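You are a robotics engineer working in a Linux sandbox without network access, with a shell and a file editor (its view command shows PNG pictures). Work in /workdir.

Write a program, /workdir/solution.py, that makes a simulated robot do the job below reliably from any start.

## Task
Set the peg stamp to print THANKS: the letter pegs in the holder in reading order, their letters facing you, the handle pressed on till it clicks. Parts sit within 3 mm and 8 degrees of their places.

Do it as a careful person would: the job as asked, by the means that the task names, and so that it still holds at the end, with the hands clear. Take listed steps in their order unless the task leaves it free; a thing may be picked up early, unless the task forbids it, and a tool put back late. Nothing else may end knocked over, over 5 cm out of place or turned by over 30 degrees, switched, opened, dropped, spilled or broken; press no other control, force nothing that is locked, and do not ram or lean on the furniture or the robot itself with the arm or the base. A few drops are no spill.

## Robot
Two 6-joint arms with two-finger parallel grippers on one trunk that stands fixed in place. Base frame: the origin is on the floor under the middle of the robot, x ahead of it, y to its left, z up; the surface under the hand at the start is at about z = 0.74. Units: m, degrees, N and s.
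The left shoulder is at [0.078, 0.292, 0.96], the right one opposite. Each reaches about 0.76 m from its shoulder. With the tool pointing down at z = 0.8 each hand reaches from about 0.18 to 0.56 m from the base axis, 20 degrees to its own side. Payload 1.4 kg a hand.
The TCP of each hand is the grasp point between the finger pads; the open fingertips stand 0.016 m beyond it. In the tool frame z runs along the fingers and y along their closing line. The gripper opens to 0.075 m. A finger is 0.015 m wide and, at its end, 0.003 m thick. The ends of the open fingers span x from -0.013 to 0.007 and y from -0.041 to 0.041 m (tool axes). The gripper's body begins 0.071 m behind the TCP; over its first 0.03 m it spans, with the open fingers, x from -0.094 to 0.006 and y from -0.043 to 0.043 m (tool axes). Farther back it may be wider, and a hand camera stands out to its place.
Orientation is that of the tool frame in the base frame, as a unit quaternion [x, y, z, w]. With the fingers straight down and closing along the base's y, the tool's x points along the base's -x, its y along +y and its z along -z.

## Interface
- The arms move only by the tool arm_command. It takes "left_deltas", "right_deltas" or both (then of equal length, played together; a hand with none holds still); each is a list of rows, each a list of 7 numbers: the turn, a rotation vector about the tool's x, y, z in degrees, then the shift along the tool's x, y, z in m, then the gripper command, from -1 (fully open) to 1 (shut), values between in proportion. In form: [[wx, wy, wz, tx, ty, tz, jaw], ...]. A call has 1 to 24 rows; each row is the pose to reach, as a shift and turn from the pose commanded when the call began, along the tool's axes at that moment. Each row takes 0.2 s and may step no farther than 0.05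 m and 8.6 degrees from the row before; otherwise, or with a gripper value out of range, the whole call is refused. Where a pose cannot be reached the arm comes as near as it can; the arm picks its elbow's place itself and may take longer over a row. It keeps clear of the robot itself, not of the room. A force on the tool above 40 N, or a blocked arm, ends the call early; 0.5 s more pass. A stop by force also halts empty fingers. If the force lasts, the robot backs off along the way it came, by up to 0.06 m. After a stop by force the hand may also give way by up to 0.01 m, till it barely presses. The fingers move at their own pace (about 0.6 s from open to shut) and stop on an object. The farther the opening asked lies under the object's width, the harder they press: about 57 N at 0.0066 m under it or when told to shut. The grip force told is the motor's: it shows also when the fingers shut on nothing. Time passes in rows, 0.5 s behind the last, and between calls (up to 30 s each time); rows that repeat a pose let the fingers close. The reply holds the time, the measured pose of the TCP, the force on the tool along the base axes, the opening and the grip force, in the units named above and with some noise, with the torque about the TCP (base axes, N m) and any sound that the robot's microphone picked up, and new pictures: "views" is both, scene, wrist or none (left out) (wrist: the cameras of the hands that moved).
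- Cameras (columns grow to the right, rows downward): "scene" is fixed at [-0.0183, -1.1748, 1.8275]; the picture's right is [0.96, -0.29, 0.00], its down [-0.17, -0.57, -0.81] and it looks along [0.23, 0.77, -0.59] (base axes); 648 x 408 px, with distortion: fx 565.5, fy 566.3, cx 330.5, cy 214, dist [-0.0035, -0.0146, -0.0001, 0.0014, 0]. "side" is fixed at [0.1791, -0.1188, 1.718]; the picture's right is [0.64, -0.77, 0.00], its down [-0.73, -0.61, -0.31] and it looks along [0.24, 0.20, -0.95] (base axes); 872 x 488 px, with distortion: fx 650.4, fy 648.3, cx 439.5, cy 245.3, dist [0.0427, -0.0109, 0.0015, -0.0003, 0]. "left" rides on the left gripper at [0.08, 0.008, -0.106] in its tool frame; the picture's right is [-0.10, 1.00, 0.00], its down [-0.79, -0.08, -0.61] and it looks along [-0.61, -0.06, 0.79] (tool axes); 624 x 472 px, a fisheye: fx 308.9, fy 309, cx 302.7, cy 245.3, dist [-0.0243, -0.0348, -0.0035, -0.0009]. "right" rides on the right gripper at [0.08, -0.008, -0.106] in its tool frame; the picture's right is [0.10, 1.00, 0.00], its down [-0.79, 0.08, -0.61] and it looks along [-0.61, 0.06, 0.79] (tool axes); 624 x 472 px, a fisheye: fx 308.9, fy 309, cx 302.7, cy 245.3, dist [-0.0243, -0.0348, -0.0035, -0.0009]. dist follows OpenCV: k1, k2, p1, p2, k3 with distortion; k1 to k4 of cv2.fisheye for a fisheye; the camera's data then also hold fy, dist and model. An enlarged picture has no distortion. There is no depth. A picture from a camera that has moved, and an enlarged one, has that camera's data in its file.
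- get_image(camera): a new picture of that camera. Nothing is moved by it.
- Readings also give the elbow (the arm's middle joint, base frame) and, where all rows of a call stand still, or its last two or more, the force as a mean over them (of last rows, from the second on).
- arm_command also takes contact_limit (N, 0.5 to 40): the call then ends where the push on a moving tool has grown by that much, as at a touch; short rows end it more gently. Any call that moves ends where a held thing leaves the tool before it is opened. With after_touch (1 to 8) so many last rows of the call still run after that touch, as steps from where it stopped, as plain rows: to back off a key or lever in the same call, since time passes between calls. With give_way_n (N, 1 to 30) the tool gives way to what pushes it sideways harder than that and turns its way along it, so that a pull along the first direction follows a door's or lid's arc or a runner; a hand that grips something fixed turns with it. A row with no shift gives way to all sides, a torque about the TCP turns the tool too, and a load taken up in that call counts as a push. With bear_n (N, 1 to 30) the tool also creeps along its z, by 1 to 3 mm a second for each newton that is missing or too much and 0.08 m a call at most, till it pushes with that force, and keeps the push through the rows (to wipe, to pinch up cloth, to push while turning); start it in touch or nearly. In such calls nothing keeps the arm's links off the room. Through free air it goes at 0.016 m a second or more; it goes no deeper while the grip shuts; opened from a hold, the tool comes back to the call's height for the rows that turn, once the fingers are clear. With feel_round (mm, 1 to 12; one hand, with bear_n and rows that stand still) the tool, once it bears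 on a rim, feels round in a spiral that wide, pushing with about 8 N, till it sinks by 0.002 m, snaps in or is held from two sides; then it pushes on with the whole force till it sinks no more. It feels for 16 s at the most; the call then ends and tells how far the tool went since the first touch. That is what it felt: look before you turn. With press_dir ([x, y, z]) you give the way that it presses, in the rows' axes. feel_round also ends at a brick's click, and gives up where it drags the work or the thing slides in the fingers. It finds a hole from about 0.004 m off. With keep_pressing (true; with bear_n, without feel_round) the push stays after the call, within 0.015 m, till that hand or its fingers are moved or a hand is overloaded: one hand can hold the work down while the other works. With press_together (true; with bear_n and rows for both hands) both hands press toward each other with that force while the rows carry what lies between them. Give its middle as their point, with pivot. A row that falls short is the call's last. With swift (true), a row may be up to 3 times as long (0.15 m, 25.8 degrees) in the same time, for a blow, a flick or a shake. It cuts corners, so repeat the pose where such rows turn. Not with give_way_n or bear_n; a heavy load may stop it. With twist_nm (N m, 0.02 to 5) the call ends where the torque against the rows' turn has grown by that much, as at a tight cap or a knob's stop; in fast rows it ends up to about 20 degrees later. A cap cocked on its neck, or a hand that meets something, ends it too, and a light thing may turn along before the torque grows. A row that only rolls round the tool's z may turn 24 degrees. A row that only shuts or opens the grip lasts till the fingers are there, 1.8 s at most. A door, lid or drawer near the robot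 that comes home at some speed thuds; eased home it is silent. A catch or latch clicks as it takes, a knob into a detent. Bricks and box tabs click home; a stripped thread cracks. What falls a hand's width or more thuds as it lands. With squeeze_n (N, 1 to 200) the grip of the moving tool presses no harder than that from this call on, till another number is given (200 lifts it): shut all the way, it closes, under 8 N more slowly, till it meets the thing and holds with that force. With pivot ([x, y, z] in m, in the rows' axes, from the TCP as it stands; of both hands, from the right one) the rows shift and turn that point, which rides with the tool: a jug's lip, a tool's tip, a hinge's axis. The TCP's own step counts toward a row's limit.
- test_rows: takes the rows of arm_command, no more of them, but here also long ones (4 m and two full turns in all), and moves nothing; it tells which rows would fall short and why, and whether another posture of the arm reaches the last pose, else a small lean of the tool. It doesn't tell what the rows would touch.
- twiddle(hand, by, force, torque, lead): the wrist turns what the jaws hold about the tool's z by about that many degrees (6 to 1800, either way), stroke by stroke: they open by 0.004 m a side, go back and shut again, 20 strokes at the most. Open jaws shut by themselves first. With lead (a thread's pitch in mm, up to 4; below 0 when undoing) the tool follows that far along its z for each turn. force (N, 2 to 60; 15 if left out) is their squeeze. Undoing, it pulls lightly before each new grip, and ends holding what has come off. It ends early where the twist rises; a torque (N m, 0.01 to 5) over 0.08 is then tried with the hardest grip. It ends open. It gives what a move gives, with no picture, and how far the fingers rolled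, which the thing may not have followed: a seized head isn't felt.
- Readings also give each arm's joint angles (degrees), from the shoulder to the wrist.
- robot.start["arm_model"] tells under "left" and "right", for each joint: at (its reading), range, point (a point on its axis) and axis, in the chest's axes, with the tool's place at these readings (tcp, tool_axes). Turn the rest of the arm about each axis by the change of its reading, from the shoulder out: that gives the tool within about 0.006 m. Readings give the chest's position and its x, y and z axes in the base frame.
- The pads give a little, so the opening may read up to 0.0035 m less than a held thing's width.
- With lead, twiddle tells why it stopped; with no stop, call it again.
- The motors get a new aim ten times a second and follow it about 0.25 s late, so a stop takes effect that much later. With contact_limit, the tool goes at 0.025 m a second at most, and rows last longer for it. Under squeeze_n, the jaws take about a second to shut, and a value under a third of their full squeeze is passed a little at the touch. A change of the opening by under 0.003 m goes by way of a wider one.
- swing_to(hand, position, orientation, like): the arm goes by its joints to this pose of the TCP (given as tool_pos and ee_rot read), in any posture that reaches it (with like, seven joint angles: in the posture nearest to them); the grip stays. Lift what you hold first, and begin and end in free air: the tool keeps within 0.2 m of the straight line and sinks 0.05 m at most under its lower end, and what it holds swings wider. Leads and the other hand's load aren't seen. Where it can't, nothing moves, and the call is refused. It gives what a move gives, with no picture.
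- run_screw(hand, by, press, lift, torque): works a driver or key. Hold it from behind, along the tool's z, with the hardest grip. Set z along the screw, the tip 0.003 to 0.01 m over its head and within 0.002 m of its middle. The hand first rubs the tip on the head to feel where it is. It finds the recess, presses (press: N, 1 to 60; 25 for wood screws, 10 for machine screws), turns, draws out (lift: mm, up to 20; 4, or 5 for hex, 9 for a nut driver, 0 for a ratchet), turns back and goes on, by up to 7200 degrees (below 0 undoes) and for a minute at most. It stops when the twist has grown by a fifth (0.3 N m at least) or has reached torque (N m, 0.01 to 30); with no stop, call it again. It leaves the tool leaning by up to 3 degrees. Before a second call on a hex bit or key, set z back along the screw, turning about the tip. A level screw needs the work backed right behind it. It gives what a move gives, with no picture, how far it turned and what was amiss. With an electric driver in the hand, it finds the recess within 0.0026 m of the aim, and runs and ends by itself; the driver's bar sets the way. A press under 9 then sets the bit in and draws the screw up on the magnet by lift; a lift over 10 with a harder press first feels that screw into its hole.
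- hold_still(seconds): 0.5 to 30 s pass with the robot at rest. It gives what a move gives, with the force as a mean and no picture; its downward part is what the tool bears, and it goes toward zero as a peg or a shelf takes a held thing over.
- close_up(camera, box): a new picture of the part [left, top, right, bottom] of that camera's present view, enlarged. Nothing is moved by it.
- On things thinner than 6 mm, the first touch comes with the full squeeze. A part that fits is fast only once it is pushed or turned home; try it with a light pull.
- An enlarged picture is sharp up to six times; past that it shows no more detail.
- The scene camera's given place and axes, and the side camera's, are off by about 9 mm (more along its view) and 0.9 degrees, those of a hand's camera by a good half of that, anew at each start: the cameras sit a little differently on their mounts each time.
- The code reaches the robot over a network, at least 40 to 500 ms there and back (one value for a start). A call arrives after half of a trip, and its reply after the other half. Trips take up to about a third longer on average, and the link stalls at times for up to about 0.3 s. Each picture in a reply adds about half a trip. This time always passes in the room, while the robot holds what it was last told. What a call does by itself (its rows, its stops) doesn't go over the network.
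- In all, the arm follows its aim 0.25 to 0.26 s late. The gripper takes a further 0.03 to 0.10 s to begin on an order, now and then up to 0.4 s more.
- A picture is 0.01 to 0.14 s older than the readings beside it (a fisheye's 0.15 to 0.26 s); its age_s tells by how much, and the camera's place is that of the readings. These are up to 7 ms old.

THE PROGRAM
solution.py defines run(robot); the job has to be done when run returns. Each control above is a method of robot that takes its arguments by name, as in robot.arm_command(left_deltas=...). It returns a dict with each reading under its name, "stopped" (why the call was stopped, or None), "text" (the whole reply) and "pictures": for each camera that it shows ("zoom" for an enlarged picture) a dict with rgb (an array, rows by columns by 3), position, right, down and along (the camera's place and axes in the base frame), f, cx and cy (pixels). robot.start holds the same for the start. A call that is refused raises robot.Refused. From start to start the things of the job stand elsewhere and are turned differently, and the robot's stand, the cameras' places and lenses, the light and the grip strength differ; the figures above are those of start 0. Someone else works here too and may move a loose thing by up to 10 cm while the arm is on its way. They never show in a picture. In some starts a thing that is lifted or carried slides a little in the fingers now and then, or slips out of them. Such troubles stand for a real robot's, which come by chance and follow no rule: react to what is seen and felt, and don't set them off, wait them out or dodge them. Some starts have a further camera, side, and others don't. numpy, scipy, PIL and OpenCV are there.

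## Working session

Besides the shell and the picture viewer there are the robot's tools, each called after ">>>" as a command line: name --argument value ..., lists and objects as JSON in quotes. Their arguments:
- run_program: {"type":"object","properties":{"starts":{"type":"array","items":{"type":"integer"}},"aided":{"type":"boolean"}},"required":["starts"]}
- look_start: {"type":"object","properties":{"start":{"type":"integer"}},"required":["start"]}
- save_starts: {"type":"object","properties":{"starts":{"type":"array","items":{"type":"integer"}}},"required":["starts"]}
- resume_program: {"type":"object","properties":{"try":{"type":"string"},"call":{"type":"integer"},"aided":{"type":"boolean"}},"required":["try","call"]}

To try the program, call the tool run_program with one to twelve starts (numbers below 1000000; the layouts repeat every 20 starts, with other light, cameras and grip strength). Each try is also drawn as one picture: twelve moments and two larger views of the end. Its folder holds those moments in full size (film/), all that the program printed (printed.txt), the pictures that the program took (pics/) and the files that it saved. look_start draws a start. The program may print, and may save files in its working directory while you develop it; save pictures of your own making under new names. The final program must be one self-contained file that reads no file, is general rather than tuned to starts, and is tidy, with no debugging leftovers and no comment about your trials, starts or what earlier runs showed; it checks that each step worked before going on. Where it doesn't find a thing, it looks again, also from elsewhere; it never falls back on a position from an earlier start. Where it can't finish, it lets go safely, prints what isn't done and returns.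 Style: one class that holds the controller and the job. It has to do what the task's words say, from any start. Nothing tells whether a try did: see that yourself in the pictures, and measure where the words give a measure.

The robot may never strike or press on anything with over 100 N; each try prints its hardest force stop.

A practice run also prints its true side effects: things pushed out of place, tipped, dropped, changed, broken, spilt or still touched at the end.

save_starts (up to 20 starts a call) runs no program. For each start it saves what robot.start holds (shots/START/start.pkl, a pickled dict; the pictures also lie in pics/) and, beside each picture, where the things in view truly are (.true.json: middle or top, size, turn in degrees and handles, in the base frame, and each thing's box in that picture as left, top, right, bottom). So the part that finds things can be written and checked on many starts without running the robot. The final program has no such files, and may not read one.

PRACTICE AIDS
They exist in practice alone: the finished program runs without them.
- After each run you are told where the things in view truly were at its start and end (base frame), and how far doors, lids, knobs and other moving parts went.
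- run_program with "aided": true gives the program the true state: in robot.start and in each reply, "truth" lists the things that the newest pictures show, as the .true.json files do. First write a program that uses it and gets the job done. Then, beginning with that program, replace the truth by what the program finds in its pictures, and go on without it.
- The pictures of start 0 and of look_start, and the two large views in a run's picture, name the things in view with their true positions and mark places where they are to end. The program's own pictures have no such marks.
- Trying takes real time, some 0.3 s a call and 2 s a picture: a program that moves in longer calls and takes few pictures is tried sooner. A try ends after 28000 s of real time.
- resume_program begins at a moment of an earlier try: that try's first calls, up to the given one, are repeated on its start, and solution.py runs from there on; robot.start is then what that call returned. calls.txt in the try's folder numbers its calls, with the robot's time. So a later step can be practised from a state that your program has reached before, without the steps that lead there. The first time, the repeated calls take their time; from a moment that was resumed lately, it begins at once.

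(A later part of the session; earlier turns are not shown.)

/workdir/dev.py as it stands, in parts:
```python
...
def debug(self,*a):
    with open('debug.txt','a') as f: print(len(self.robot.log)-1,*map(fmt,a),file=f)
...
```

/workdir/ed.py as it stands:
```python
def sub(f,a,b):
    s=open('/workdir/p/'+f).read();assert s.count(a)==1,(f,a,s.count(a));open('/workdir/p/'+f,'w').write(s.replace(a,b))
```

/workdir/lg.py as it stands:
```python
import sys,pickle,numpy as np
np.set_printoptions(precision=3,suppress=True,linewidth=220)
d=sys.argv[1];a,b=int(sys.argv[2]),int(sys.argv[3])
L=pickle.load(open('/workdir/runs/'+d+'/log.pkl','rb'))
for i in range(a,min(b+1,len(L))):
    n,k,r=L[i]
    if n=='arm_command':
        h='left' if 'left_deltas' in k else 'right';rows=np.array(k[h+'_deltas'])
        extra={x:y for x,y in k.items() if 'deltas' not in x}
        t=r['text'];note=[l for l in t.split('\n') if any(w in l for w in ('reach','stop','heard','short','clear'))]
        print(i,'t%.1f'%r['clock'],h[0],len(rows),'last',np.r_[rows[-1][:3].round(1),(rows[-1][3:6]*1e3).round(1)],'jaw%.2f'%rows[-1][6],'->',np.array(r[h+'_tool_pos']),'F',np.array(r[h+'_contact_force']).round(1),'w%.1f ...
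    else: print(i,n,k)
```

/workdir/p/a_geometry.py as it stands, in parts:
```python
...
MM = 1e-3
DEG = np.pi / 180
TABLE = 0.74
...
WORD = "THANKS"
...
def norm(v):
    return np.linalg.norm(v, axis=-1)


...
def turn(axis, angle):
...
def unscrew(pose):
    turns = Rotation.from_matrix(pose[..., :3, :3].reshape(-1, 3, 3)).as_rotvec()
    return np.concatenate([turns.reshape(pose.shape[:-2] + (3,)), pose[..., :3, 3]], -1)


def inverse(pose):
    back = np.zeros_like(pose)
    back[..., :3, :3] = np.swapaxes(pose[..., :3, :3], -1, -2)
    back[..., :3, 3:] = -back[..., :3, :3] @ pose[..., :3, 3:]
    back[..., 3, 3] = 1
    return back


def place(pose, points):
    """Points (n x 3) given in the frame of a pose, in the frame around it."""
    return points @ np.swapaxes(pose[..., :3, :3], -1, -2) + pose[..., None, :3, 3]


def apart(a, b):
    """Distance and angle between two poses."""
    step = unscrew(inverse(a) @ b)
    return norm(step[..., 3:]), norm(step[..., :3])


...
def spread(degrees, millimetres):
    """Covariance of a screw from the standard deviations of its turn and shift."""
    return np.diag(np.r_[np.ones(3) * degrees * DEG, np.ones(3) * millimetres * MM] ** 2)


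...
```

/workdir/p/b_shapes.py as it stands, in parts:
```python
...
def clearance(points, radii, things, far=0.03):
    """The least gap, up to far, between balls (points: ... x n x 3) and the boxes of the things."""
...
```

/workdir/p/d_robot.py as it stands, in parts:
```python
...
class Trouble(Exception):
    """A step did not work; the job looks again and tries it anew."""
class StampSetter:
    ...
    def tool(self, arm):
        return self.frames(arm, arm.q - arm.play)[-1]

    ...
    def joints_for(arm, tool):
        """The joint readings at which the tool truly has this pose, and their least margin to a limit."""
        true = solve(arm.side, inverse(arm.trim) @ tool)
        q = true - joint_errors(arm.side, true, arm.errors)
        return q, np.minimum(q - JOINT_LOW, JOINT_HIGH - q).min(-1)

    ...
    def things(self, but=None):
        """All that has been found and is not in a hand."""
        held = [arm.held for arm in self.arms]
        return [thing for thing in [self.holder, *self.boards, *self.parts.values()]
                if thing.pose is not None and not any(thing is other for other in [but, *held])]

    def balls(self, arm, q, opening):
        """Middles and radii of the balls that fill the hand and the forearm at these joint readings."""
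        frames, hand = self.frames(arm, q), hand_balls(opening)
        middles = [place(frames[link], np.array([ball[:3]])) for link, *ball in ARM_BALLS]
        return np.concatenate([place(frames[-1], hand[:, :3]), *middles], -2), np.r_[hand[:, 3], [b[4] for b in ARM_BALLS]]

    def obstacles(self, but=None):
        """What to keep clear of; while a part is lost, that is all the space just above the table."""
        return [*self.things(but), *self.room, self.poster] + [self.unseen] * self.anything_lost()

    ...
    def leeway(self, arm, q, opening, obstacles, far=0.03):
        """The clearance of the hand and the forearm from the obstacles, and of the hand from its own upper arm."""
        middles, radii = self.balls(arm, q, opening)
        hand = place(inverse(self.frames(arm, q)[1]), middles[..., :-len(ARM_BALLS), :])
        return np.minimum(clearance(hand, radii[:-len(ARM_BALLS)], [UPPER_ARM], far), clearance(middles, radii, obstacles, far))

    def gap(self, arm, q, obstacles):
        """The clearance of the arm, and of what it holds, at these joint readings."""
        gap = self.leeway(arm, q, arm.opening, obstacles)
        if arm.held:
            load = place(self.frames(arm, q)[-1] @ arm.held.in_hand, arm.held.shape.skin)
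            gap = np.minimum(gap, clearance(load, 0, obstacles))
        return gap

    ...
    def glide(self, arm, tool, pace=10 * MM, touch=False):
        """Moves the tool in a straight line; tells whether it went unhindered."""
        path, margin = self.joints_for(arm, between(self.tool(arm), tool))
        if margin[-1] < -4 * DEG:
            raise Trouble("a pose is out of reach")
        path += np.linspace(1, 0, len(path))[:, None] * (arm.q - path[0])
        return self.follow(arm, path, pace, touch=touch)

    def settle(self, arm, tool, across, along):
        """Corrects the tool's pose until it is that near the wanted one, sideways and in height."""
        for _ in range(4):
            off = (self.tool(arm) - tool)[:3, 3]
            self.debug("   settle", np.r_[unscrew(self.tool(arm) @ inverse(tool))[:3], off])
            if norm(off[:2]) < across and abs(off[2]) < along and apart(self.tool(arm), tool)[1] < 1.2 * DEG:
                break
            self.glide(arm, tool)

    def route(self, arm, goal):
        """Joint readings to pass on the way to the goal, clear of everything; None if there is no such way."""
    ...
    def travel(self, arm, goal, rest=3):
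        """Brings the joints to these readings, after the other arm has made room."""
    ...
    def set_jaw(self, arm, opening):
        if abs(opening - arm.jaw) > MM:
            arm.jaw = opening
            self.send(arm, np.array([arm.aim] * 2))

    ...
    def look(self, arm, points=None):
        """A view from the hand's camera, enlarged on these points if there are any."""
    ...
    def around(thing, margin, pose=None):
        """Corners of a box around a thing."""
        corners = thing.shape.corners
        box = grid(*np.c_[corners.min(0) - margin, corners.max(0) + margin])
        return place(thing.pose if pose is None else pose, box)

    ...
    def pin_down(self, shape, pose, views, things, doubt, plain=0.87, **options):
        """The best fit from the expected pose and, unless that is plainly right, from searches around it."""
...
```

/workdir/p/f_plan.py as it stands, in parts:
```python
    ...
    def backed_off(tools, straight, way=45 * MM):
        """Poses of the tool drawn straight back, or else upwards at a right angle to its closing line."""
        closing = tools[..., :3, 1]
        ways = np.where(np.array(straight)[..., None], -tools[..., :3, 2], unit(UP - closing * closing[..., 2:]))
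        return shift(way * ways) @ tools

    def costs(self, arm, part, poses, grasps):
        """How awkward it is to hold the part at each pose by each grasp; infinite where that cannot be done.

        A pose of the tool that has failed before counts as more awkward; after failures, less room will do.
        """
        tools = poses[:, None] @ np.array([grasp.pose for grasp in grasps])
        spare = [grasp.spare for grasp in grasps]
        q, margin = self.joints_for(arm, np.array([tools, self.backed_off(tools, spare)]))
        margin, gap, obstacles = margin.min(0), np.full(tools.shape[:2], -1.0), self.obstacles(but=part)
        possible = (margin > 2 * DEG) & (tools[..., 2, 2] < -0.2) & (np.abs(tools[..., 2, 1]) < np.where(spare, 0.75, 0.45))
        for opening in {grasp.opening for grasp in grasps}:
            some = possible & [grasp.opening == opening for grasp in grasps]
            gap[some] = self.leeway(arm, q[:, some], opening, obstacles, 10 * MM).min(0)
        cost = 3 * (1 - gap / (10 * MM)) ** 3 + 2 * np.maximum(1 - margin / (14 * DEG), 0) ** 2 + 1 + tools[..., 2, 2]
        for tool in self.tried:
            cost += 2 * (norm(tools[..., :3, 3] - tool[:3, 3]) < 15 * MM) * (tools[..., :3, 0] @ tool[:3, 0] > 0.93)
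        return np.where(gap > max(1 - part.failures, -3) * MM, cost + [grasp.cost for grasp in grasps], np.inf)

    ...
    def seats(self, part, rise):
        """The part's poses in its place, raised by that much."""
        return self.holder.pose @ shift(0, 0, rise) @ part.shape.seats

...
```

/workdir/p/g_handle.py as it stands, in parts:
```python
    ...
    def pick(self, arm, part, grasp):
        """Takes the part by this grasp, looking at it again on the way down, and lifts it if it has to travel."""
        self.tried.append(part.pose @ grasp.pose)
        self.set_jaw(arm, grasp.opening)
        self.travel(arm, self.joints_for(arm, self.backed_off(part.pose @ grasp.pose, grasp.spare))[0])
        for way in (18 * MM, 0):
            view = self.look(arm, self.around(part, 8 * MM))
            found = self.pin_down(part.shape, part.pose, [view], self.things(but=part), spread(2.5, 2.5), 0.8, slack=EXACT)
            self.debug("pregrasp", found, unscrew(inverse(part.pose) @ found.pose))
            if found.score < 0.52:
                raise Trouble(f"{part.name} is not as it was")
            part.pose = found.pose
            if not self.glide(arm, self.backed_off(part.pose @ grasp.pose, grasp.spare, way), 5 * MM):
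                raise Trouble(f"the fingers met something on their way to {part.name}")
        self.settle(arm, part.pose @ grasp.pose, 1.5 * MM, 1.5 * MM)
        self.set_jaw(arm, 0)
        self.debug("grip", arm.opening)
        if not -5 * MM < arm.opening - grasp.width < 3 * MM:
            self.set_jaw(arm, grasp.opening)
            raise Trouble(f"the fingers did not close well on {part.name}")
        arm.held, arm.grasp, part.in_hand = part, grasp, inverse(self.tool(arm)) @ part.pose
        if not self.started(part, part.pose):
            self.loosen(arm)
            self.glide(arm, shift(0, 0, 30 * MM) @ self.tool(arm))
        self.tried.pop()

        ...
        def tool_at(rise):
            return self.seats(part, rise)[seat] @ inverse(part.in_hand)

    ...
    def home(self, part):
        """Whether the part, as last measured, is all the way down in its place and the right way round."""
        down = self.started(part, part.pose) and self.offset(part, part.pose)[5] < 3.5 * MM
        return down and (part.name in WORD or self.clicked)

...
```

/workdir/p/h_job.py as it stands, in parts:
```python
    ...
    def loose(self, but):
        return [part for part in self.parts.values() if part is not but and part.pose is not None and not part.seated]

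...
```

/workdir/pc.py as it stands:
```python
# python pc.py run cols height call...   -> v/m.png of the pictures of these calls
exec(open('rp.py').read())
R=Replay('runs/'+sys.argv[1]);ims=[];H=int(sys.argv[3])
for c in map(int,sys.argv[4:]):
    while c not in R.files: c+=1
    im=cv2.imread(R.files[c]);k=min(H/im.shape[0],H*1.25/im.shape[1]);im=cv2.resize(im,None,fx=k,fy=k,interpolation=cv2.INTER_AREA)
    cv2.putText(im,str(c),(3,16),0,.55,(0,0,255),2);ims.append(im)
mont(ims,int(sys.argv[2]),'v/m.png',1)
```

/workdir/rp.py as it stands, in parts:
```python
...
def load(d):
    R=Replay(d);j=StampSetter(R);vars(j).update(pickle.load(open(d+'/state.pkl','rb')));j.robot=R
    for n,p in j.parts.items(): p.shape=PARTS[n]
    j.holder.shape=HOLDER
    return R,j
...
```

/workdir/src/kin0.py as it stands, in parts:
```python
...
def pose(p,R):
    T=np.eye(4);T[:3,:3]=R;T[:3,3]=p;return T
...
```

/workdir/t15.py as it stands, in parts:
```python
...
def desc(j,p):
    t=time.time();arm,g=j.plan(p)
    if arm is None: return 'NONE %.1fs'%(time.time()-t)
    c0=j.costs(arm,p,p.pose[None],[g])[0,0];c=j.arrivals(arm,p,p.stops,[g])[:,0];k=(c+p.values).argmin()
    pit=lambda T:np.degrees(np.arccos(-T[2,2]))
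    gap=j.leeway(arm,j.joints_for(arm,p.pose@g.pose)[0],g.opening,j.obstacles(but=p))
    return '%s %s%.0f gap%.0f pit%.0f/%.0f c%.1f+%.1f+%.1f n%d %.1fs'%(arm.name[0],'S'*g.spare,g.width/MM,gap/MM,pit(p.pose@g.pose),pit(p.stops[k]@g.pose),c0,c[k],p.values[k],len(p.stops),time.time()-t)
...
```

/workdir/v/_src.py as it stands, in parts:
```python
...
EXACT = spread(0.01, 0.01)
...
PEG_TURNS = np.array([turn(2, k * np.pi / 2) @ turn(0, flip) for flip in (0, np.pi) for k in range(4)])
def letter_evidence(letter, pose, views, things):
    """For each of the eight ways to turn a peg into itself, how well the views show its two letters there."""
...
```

```bash
cd /workdir && python lg.py 020_start26 236 249 250; awk '($1>=238 && $1<=247)' runs/020_start26/debug.txt | cut -c1-130; python pc.py 020_start26 4 300 106 240 256 274 276 297 322 325
```

```text
236 t423.6 r 2 last [0. 0. 0. 0. 0. 0.] jaw0.25 -> [ 0.323 -0.036  0.848] F [ 1.2  1.9 -1.3] w27.6    
237 t427.4 r 16 last [  8.9  31.7 -84.9  -1.   26.5  29.9] jaw0.25 -> [ 0.3   -0.006  0.836] F [0.8 0.  0.7] w27.6    
238 close_up {'camera': 'right', 'box': [270, 132, 350, 217]}
239 t429.9 r 8 last [-0.1 -0.   1.5  1.9  4.7 29.7] jaw0.25 -> [ 0.299 -0.011  0.808] F [-0.3 -0.8  0.9] w27.6    
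240 close_up {'camera': 'right', 'box': [264, 148, 344, 249]}
241 t432.0 r 6 last [ 0.3  0.2 -0.1 -2.6 -0.3 18.6] jaw0.25 -> [ 0.305 -0.003  0.795] F [-0.5 -2.5  3.2] w27.6    
242 t434.1 r 8 last [-1.4 -0.6  0.3  0.6  5.5  3.1] jaw0.25 -> [ 0.306 -0.003  0.794] F [ 1.1 -0.1  2.6] w27.8    
243 t435.5 r 4 last [-2.2 -0.1 -0.3 -2.7  8.1  3.6] jaw0.25 -> [ 0.305 -0.002  0.793] F [1.3 0.2 3.5] w27.8    
244 t437.5 r 7 last [-1.1 -0.   0.3  2.4  5.7  2.6] jaw0.25 -> [ 0.305 -0.002  0.792] F [2.1 3.  4.7] w27.9    
245 t439.5 r 7 last [-0.9 -0.1  0.1  0.2  4.4  1.4] jaw0.25 -> [ 0.305 -0.003  0.792] F [3.  2.5 4.6] w27.9    
246 t440.6 r 2 last [0. 0. 0. 0. 0. 0.] jaw1.00 -> [ 0.287 -0.024  0.78 ] F [0.6 0.2 0.2] w0.0    
247 t441.8 r 2 last [0. 0. 0. 0. 0. 0.] jaw0.25 -> [ 0.285 -0.026  0.779] F [-0.3 -0.5  0.6] w28.3    
248 t444.6 r 11 last [ -4.9  -0.4  -0.1   0.8  15.8 -40.1] jaw0.25 -> [ 0.272 -0.04   0.814] F [ 0.5 -0.3 -0.7] w28.3    
249 t446.6 r 2 last [ 0.  0.  0.  0. -0.  0.] jaw-1.00 -> [ 0.273 -0.039  0.816] F [ 1.   0.4 -0.9] w75.0    
238 pregrasp score 0.97 col 0.87 seen 90 sd [0.4 0.3 0.6|0.1 0.4 0.8] [0.1 -0.0 -0.8|-1.3 -0.5 -1.0]
240 pregrasp score 0.97 col 0.92 seen 90 sd [0.5 0.3 0.6|0.1 0.4 0.7] [-0.2 -0.0 -0.2|0.1 -0.6 -0.9]
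241    settle [1.5 -1.7 0.1|6.2 6.4 6.0]
242    settle [1.7 -1.7 0.1|6.2 6.9 5.1]
243    settle [1.3 -1.3 0.1|5.8 6.8 4.1]
244    settle [1.3 -1.3 0.1|5.8 6.9 3.3]
246 grip 0
247 TROUBLE the fingers did not close well on S
```

View /workdir/v/m.png

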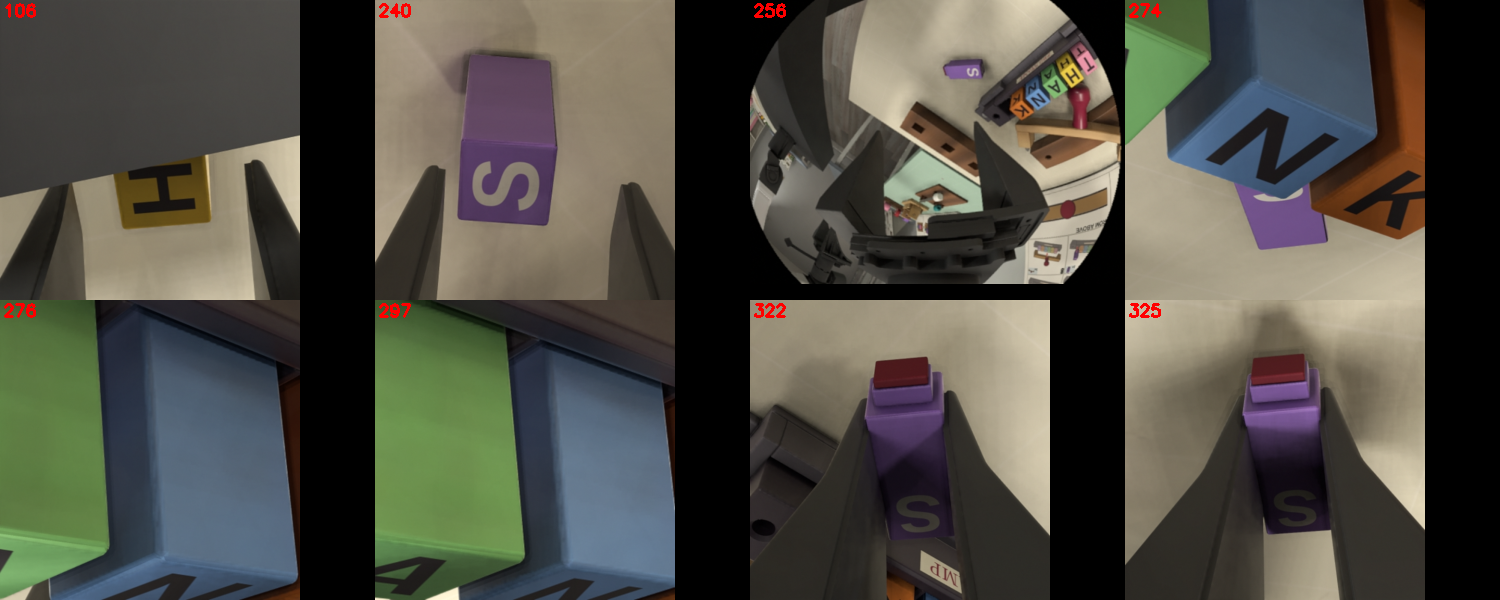

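```bash
cd /workdir && grep -v settle runs/020_start22/debug.txt | awk '($1>=127 && $1<=216)' | cut -c1-130; for s in 22 26 30 38; do grep -B1 "seat . False" runs/020_start$s/debug.txt | cut -c1-130; done; python pc.py 020_start22 4 300 129 132 135 138 141 188 199 369
```

```text
141 TROUBLE A could not be measured
149 found A [ 0.47 -0.32  0.75] 2.235e-07
152 letters A 0.802 [-0.24 -0.27 -1.19 -1.46  0.    0.    0.97 -0.96]
152 plan A right [69.3 69.3 -69.3|-0.0 13.0 10.0]
155 pregrasp score 0.82 col 0.78 seen 90 sd [0.7 0.4 1.1|0.1 0.6 0.2] [-0.6 -0.6 -0.2|-0.0 -1.8 0.3]
157 pregrasp score 0.94 col 0.88 seen 90 sd [0.9 0.3 0.6|0.1 0.9 0.5] [-0.6 0.2 0.6|-0.5 -1.4 0.7]
159 grip 0.015
161 load score 0.86 col 0.84 seen 67 sd [0.6 0.6 0.7|0.2 0.5 0.3] [-0.3 1.4 -0.4|0.3 1.0 -0.4]
161 deliver A 8 12.82 [0.28 0.02 0.75]
165 load score 0.86 col 0.84 seen 58 sd [0.7 0.5 0.6|0.1 0.7 0.4] [-0.1 -0.3 -0.2|0.0 -0.3 0.1]
167 put down [0.2 -0.0 0.1|0.4 0.5 0.4] [-1.8 -1.8  1.8]
175 letters A 0.7147 [ 0.98  0.59 -0.44 -0.27  0.    0.   -0.81 -0.95]
178 letters A 0.7758 [ 2.91  1.17 -0.14 -0.58 -0.66  0.   -0.82 -1.9 ]
178 plan A left [102.8 -102.8 39.5|0.0 9.4 18.0]
181 pregrasp score 0.91 col 0.89 seen 90 sd [0.6 0.3 0.6|0.1 0.5 1.1] [0.1 0.0 0.9|-0.1 0.5 -0.0]
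183 pregrasp score 0.93 col 0.90 seen 90 sd [0.3 0.3 0.6|0.1 0.2 0.9] [-0.0 0.0 0.1|0.3 -0.4 -0.3]
186 grip 0.0151
188 load score 0.89 col 0.88 seen 24 sd [3.5 3.3 1.0|0.9 1.1 1.1] [-0.3 0.2 -0.0|0.1 0.3 0.2]
188 deliver A 19 4.953 [ 0.28 -0.04  0.76]
191 load score 0.92 col 0.92 seen 34 sd [0.4 3.0 0.9|0.8 0.1 1.6] [-3.7 -0.1 -0.0|0.0 -1.1 -0.1]
193 put down [-0.1 -1.2 0.0|5.0 -0.3 3.9] [-1.5  0.6  2.1]
199 TROUBLE something is no longer where it was
209 found K [ 0.34 -0.02  0.75] -6.967e-07
212 letters A 0.968 [ 2.07  0.53  0.17 -0.41 -0.91  0.    0.   -0.91]
212 plan A right [127.3 -127.3 -0.0|0.0 0.0 24.0]
216 pregrasp score 0.97 col 0.91 seen 90 sd [0.4 0.3 0.6|0.1 0.4 0.8] [-0.2 0.6 1.7|-0.3 0.9 -0.2]
369    read [ 0.96 -0.43 -0.05 -0.41  0.    0.    0.    0.  ]
369 seat T False score 0.32 col 0.33 seen 40 sd [1.4 0.8 1.7|0.8 0.4 0.5] [-0.3 -0.1 0.2|-0.0 0.1 0.3]
--
379    read [ 0.98 -0.51 -0.04 -0.44  0.    0.    0.    0.  ]
379 seat T False score 0.27 col 0.32 seen 47 sd [1.0 0.6 1.3|0.8 0.2 0.5] [-0.1 0.4 0.3|-0.0 0.2 0.3]
394    read [ 2.24 -0.51  0.45 -0.52  0.    0.    0.    0.  ]
394 seat T False score 0.52 col 0.79 seen 38 sd [0.6 0.7 0.6|0.7 0.2 0.5] [0.2 -0.6 -0.6|0.3 -0.5 0.4]
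--
394    read [1.99 0.44 0.99 0.45 0.   0.   0.   0.  ]
394 seat N False score 0.55 col 0.95 seen 58 sd [0.7 0.8 0.9|0.8 0.2 0.6] [-0.1 -0.2 -0.6|0.1 0.3 0.7]
249    read [1.57 0.1  0.46 0.1  0.   0.   0.   0.  ]
249 seat S False score 0.54 col 0.86 seen 38 sd [0.7 0.7 0.7|0.7 0.3 0.4] [-0.3 -0.9 0.6|0.3 0.4 0.5]
287    read [2.1  0.46 1.04 0.45 0.   0.   0.   0.  ]
287 seat N False score 0.54 col 0.94 seen 57 sd [0.6 0.8 0.8|0.7 0.2 0.5] [-1.2 0.1 0.3|0.2 0.0 0.1]
```

View /workdir/v/m.png

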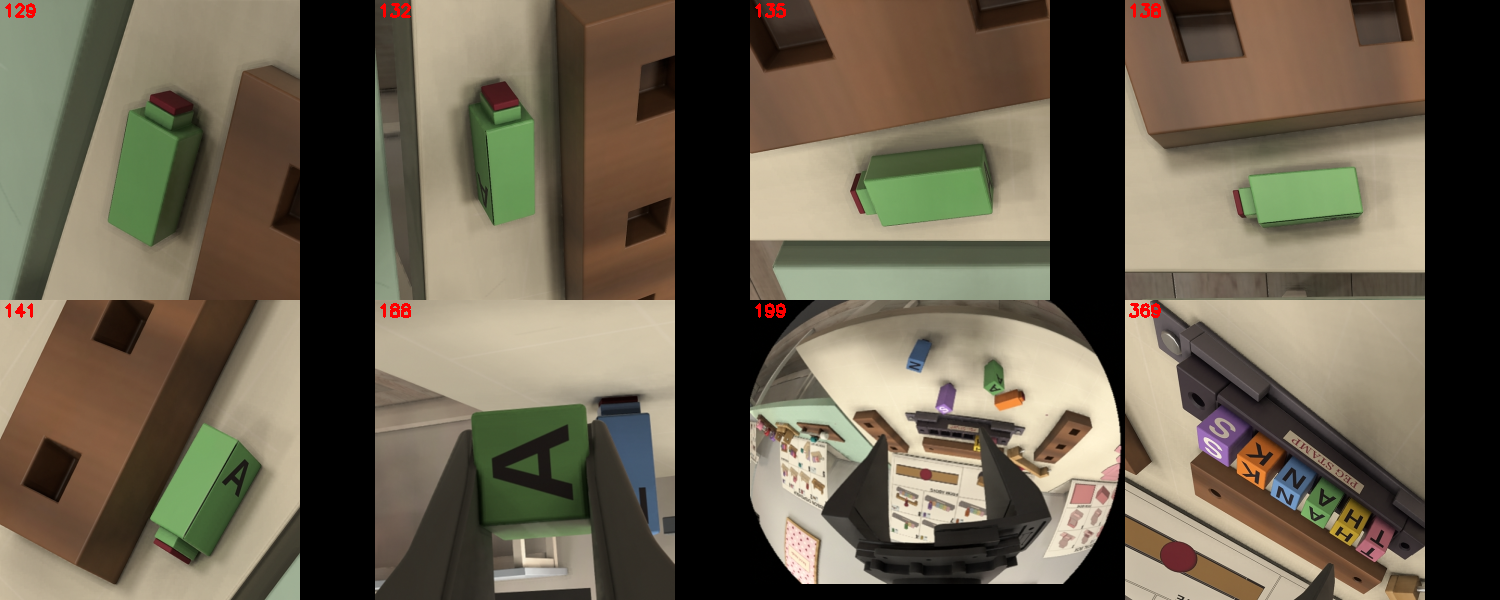

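```bash
cd /workdir && python - <<'EOF'
import glob,re,numpy as np
offs=[];seen=[]
for d in sorted(glob.glob('runs/01[79]*')+glob.glob('runs/020*')):
    L=open(d+'/debug.txt').read().split('\n')
    for a,b in zip(L,L[1:]):
        if ' pregrasp' in a and 'settle' in b:
            v=list(map(float,re.findall(r'-?\d+\.?\d*',b.split('settle')[1])));offs.append((np.linalg.norm(v[3:]),d[5:],b))
o=np.array([x[0] for x in offs]);print(len(o),np.percentile(o,[25,50,75,90,95,98]))
for x in sorted(offs)[-10:]: print(x)
EOF
```

```text
206 [ 0.87891635  1.27670853  1.76420684  2.63421292  3.44129054 10.21151839]
(np.float64(3.453983207834109), '019_start39', '78    settle [0.2 0.3 0.0|-2.2 1.5 -2.2]')
(np.float64(3.534119409414459), '019_start32', '271    settle [0.2 0.3 -0.0|-2.2 2.1 -1.8]')
(np.float64(4.896937818678118), '019_start23', '146    settle [0.5 -0.4 0.1|1.5 1.8 4.3]')
(np.float64(5.10881590977792), '019_start39', '263    settle [-1.1 -1.3 0.2|4.1 -2.3 2.0]')
(np.float64(5.43323108288245), '017_start24', '159    settle [-0.2 0.5 -0.1|-1.6 -1.4 -5.0]')
(np.float64(10.742439201596628), '020_start26', '241    settle [1.5 -1.7 0.1|6.2 6.4 6.0]')
(np.float64(12.605157674539418), '019_start37', '198    settle [-1.2 0.3 1.0|5.6 7.2 8.7]')
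(np.float64(16.24623033198779), '019_start21', '191    settle [-0.7 2.5 0.4|-8.8 -3.1 -13.3]')
(np.float64(18.009441968034434), '019_start35', '201    settle [-0.3 -0.3 0.1|-0.9 3.2 -17.7]')
(np.float64(19.406442229321684), '019_start30', '226    settle [-1.2 -1.3 0.4|10.1 -6.6 -15.2]')
```

```bash
cd /workdir && python - <<'EOF'
from ed import sub
sub('g_handle.py','''        self.tried.append(part.pose @ grasp.pose)
        self.set_jaw(arm, grasp.opening)
        self.travel(arm, self.joints_for(arm, self.backed_off(part.pose @ grasp.pose, grasp.spare))[0])
        for way in (18 * MM, 0):
            view = self.look(arm, self.around(part, 8 * MM))
            found = self.pin_down(part.shape, part.pose, [view], self.things(but=part), spread(2.5, 2.5), 0.8, slack=EXACT)
            self.debug("pregrasp", found, unscrew(inverse(part.pose) @ found.pose))
            if found.score < 0.52:
                raise Trouble(f"{part.name} is not as it was")
            part.pose = found.pose
            if not self.glide(arm, self.backed_off(part.pose @ grasp.pose, grasp.spare, way), 5 * MM):
                raise Trouble(f"the fingers met something on their way to {part.name}")
        self.settle(arm, part.pose @ grasp.pose, 1.5 * MM, 1.5 * MM)
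        self.set_jaw(arm, 0)
        self.debug("grip", arm.opening)
        if not -5 * MM < arm.opening - grasp.width < 3 * MM:
            self.set_jaw(arm, grasp.opening)
''','''        def tool_at(way):
            return self.backed_off(part.pose @ grasp.pose, grasp.spare, way)

        self.tried.append(tool_at(0))
        q = self.joints_for(arm, np.array([tool_at(45 * MM), tool_at(0)]))[0]
        room = self.leeway(arm, q, grasp.opening, self.obstacles(but=part), 20 * MM).min()
        opening = grasp.opening + 10 * MM * (room > 11 * MM and not grasp.spare)
        self.set_jaw(arm, opening)
        self.travel(arm, q[0])
        for _ in range(2):
            view = self.look(arm, self.around(part, 8 * MM))
            found = self.pin_down(part.shape, part.pose, [view], self.things(but=part), spread(2.5, 2.5), 0.8, slack=EXACT)
            self.debug("pregrasp", found, unscrew(inverse(part.pose) @ found.pose), room)
            if found.score < 0.52:
                raise Trouble(f"{part.name} is not as it was")
            part.pose = found.pose
            self.settle(arm, tool_at(20 * MM), 1.8 * MM, 4 * MM)
        if not self.glide(arm, tool_at(0), 4 * MM) or apart(self.tool(arm), tool_at(0))[0] > 7 * MM:
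            raise Trouble(f"the fingers met something on their way to {part.name}")
        self.settle(arm, tool_at(0), 1.5 * MM, 1.5 * MM)
        self.set_jaw(arm, 0)
        self.debug("grip", arm.opening)
        if not -5 * MM < arm.opening - grasp.width < 3 * MM:
            self.set_jaw(arm, opening)
''')
sub('d_robot.py','''                break
            self.glide(arm, tool)
''','''                break
            self.glide(arm, tool, 6 * MM)
''')
sub('f_plan.py','''        for opening in {grasp.opening for grasp in grasps}:
            some = possible & [grasp.opening == opening for grasp in grasps]
            gap[some] = self.leeway(arm, q[:, some], opening, obstacles, 10 * MM).min(0)
        cost = 3 * (1 - gap / (10 * MM)) ** 3 + 2 * np.maximum(1 - margin / (14 * DEG), 0) ** 2 + 1 + tools[..., 2, 2]
''','''        cost = 2 * np.maximum(1 - margin / (14 * DEG), 0) ** 2 + 1 + tools[..., 2, 2]
        for opening in {grasp.opening for grasp in grasps}:
            some = possible & [grasp.opening == opening for grasp in grasps]
            gap[some] = self.leeway(arm, q[:, some], opening, obstacles, 10 * MM).min(0)
            berth = clearance(*self.balls(arm, q[0, some], opening), self.loose(but=part), 20 * MM)
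            sight = np.linspace(arm.mount[:3, 3], [0, 0, 0], 9)[1:-1]
            blind = clearance(place(tools[some], sight), 4 * MM, obstacles, MM) < 0
            cost[some] += 3 * (1 - gap[some] / (10 * MM)) ** 3 + 2 * (1 - berth / (20 * MM)) ** 2 + 5 * blind
''')
sub('g_handle.py','''        part.pose = found.pose
        if part.name in WORD:
            evidence = letter_evidence(part.name, found.pose, [view], things)
            self.debug("   read", evidence)
            part.pose = found.pose @ PEG_TURNS[np.argmax(evidence + 0.4 * np.eye(len(evidence))[0])]
        part.seated = found.score > 0.55 and self.home(part)
''','''        part.pose, legible = found.pose, False
        if part.name in WORD:
            evidence = letter_evidence(part.name, found.pose, [view], things)
            self.debug("   read", evidence)
            part.pose = found.pose @ PEG_TURNS[np.argmax(evidence + 0.4 * np.eye(len(evidence))[0])]
            legible = evidence[0] > 0.9
        part.seated = (found.score > 0.55 or legible) and self.home(part)
''')
EOF
cat t15.py
```

```text
exec(open('rp.py').read())
def desc(j,p):
    t=time.time();arm,g=j.plan(p)
    if arm is None: return 'NONE %.1fs'%(time.time()-t)
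    c0=j.costs(arm,p,p.pose[None],[g])[0,0];c=j.arrivals(arm,p,p.stops,[g])[:,0];k=(c+p.values).argmin()
    pit=lambda T:np.degrees(np.arccos(-T[2,2]))
    gap=j.leeway(arm,j.joints_for(arm,p.pose@g.pose)[0],g.opening,j.obstacles(but=p))
    return '%s %s%.0f gap%.0f pit%.0f/%.0f c%.1f+%.1f+%.1f n%d %.1fs'%(arm.name[0],'S'*g.spare,g.width/MM,gap/MM,pit(p.pose@g.pose),pit(p.stops[k]@g.pose),c0,c[k],p.values[k],len(p.stops),time.time()-t)
def state(s):
    d=f'runs/010_start{s}'
    if os.path.exists(d+'/stock.pkl'):
        R,j,views,c=restore(d)
        P,B,j.poster=pickle.load(open(d+'/stock.pkl','rb'))
        for n in P: j.parts[n].pose=P[n];j.parts[n].lost=False
        j.boards=[SimpleNamespace(shape=BOARDS[k],pose=p) for k,p in B];j.map_table(views)
    else:
        R,j=load(f'runs/014_start{s}');j.room=StampSetter(Replay(R.d)).room
    return j
print({n:(len(PARTS[n].grasps),len(PARTS[n].spares)) for n in('T','handle')})
for s in sys.argv[1:]:
    j=state(s);print('start',s,end=': ')
    for n,p in j.parts.items():
        if n!='handle' and p.pose[2,2]<-.9: p.pose=resting(p.shape,p.pose@turn(0,np.pi)) if resting(p.shape,p.pose@turn(0,np.pi)) is not None else p.pose@turn(0,np.pi)
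        r=desc(j,p)
        if n=='handle' or 'S' in r or 'NONE' in r or abs(p.pose[2,2])<.9: print(n,p.pose[:3,3],p.pose[2,2].round(2),r,end=' | ',flush=True)
        p.pose=j.seats(p,0)[0]
    print()
```

```bash
cd /workdir && cat > t40.py <<'EOF'
exec(open('t15.py').read().split('def state')[0])
for d in sys.argv[1:]:
    R,j=load('runs/'+d);print(d,end=': ')
    for n,p in j.parts.items():
        if n!='handle' and p.pose[2,2]<-.9: p.pose=p.pose@turn(0,np.pi)
        if n!='handle' and abs(p.pose[2,2])>.9: p.pose[2,3]=TABLE+.024
        print(n,desc(j,p),end=' | ',flush=True)
        p.pose=j.seats(p,0)[0];p.seated=True
    print()
EOF
python t40.py 020_start22 020_start26 020_start38 020_start37 019_start23
```

```text
020_start22: T l 16 gap30 pit10/10 c0.5+0.5+0.0 n13 0.9s | H r 16 gap30 pit10/10 c0.5+0.2+0.0 n13 0.8s | A r S16 gap1 pit48/30 c3.6+1.4+4.0 n151 2.9s | N r 16 gap17 pit0/0 c0.0+0.0+0.0 n13 0.9s | K r 16 gap30 pit0/0 c0.0+0.0+0.0 n13 0.8s | S r 16 gap30 pit1/0 c0.0+0.0+0.0 n13 0.7s | handle l S10 gap7 pit3/3 c1.1+1.1+6.9 n152 4.2s | 
020_start26: T l 16 gap30 pit0/0 c0.0+0.0+0.0 n13 0.9s | H l 16 gap20 pit20/20 c0.7+0.7+4.0 n151 4.1s | A l 16 gap27 pit20/20 c0.2+0.2+0.0 n13 0.9s | N r 16 gap14 pit0/0 c0.2+0.1+0.0 n13 0.9s | K r 16 gap30 pit0/0 c0.0+0.0+0.0 n13 0.8s | S r 16 gap23 pit0/0 c0.0+0.0+0.0 n13 0.9s | handle l S10 gap6 pit20/3 c1.3+1.1+8.1 n116 3.8s | 
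020_start38: T l 16 gap15 pit20/20 c0.3+0.6+0.0 n13 0.8s | H r 16 gap28 pit40/40 c1.2+1.2+4.7 n151 2.7s | A l 16 gap26 pit40/40 c0.7+0.7+0.0 n13 0.8s | N r 16 gap30 pit30/30 c0.4+0.5+0.0 n13 0.7s | K r 16 gap30 pit30/30 c0.4+0.4+0.0 n13 0.7s | S l 16 gap27 pit48/48 c1.0+1.2+0.0 n13 0.7s | handle r S10 gap2 pit41/30 c3.3+1.8+6.9 n145 3.0s | 
020_start37: T l 16 gap30 pit0/0 c0.0+0.0+0.0 n13 0.9s | H r 16 gap30 pit20/20 c0.7+0.7+4.0 n151 3.9s | A r 16 gap30 pit10/10 c0.0+0.0+0.0 n13 0.8s | N r 16 gap30 pit10/10 c0.0+0.0+0.0 n13 0.9s | K l 16 gap30 pit10/10 c0.1+0.0+0.0 n13 0.8s | S l 16 gap27 pit20/20 c0.2+0.2+0.0 n13 0.8s | handle l 29 gap4 pit18/18 c1.6+1.6+6.9 n103 3.1s | 
019_start23: T l 16 gap30 pit0/0 c0.0+0.0+0.0 n13 0.8s | H l 16 gap11 pit1/0 c0.4+0.7+0.0 n13 0.8s | A l 16 gap20 pit48/48 c1.0+1.0+0.0 n13 0.8s | N l 16 gap17 pit10/10 c0.0+0.0+0.0 n13 0.8s | K l 16 gap30 pit11/10 c0.0+0.0+0.0 n13 0.8s | S l 16 gap28 pit40/40 c0.7+0.7+0.0 n13 1.1s | handle r S10 gap10 pit5/3 c1.0+1.1+6.9 n140 3.7s | 
```

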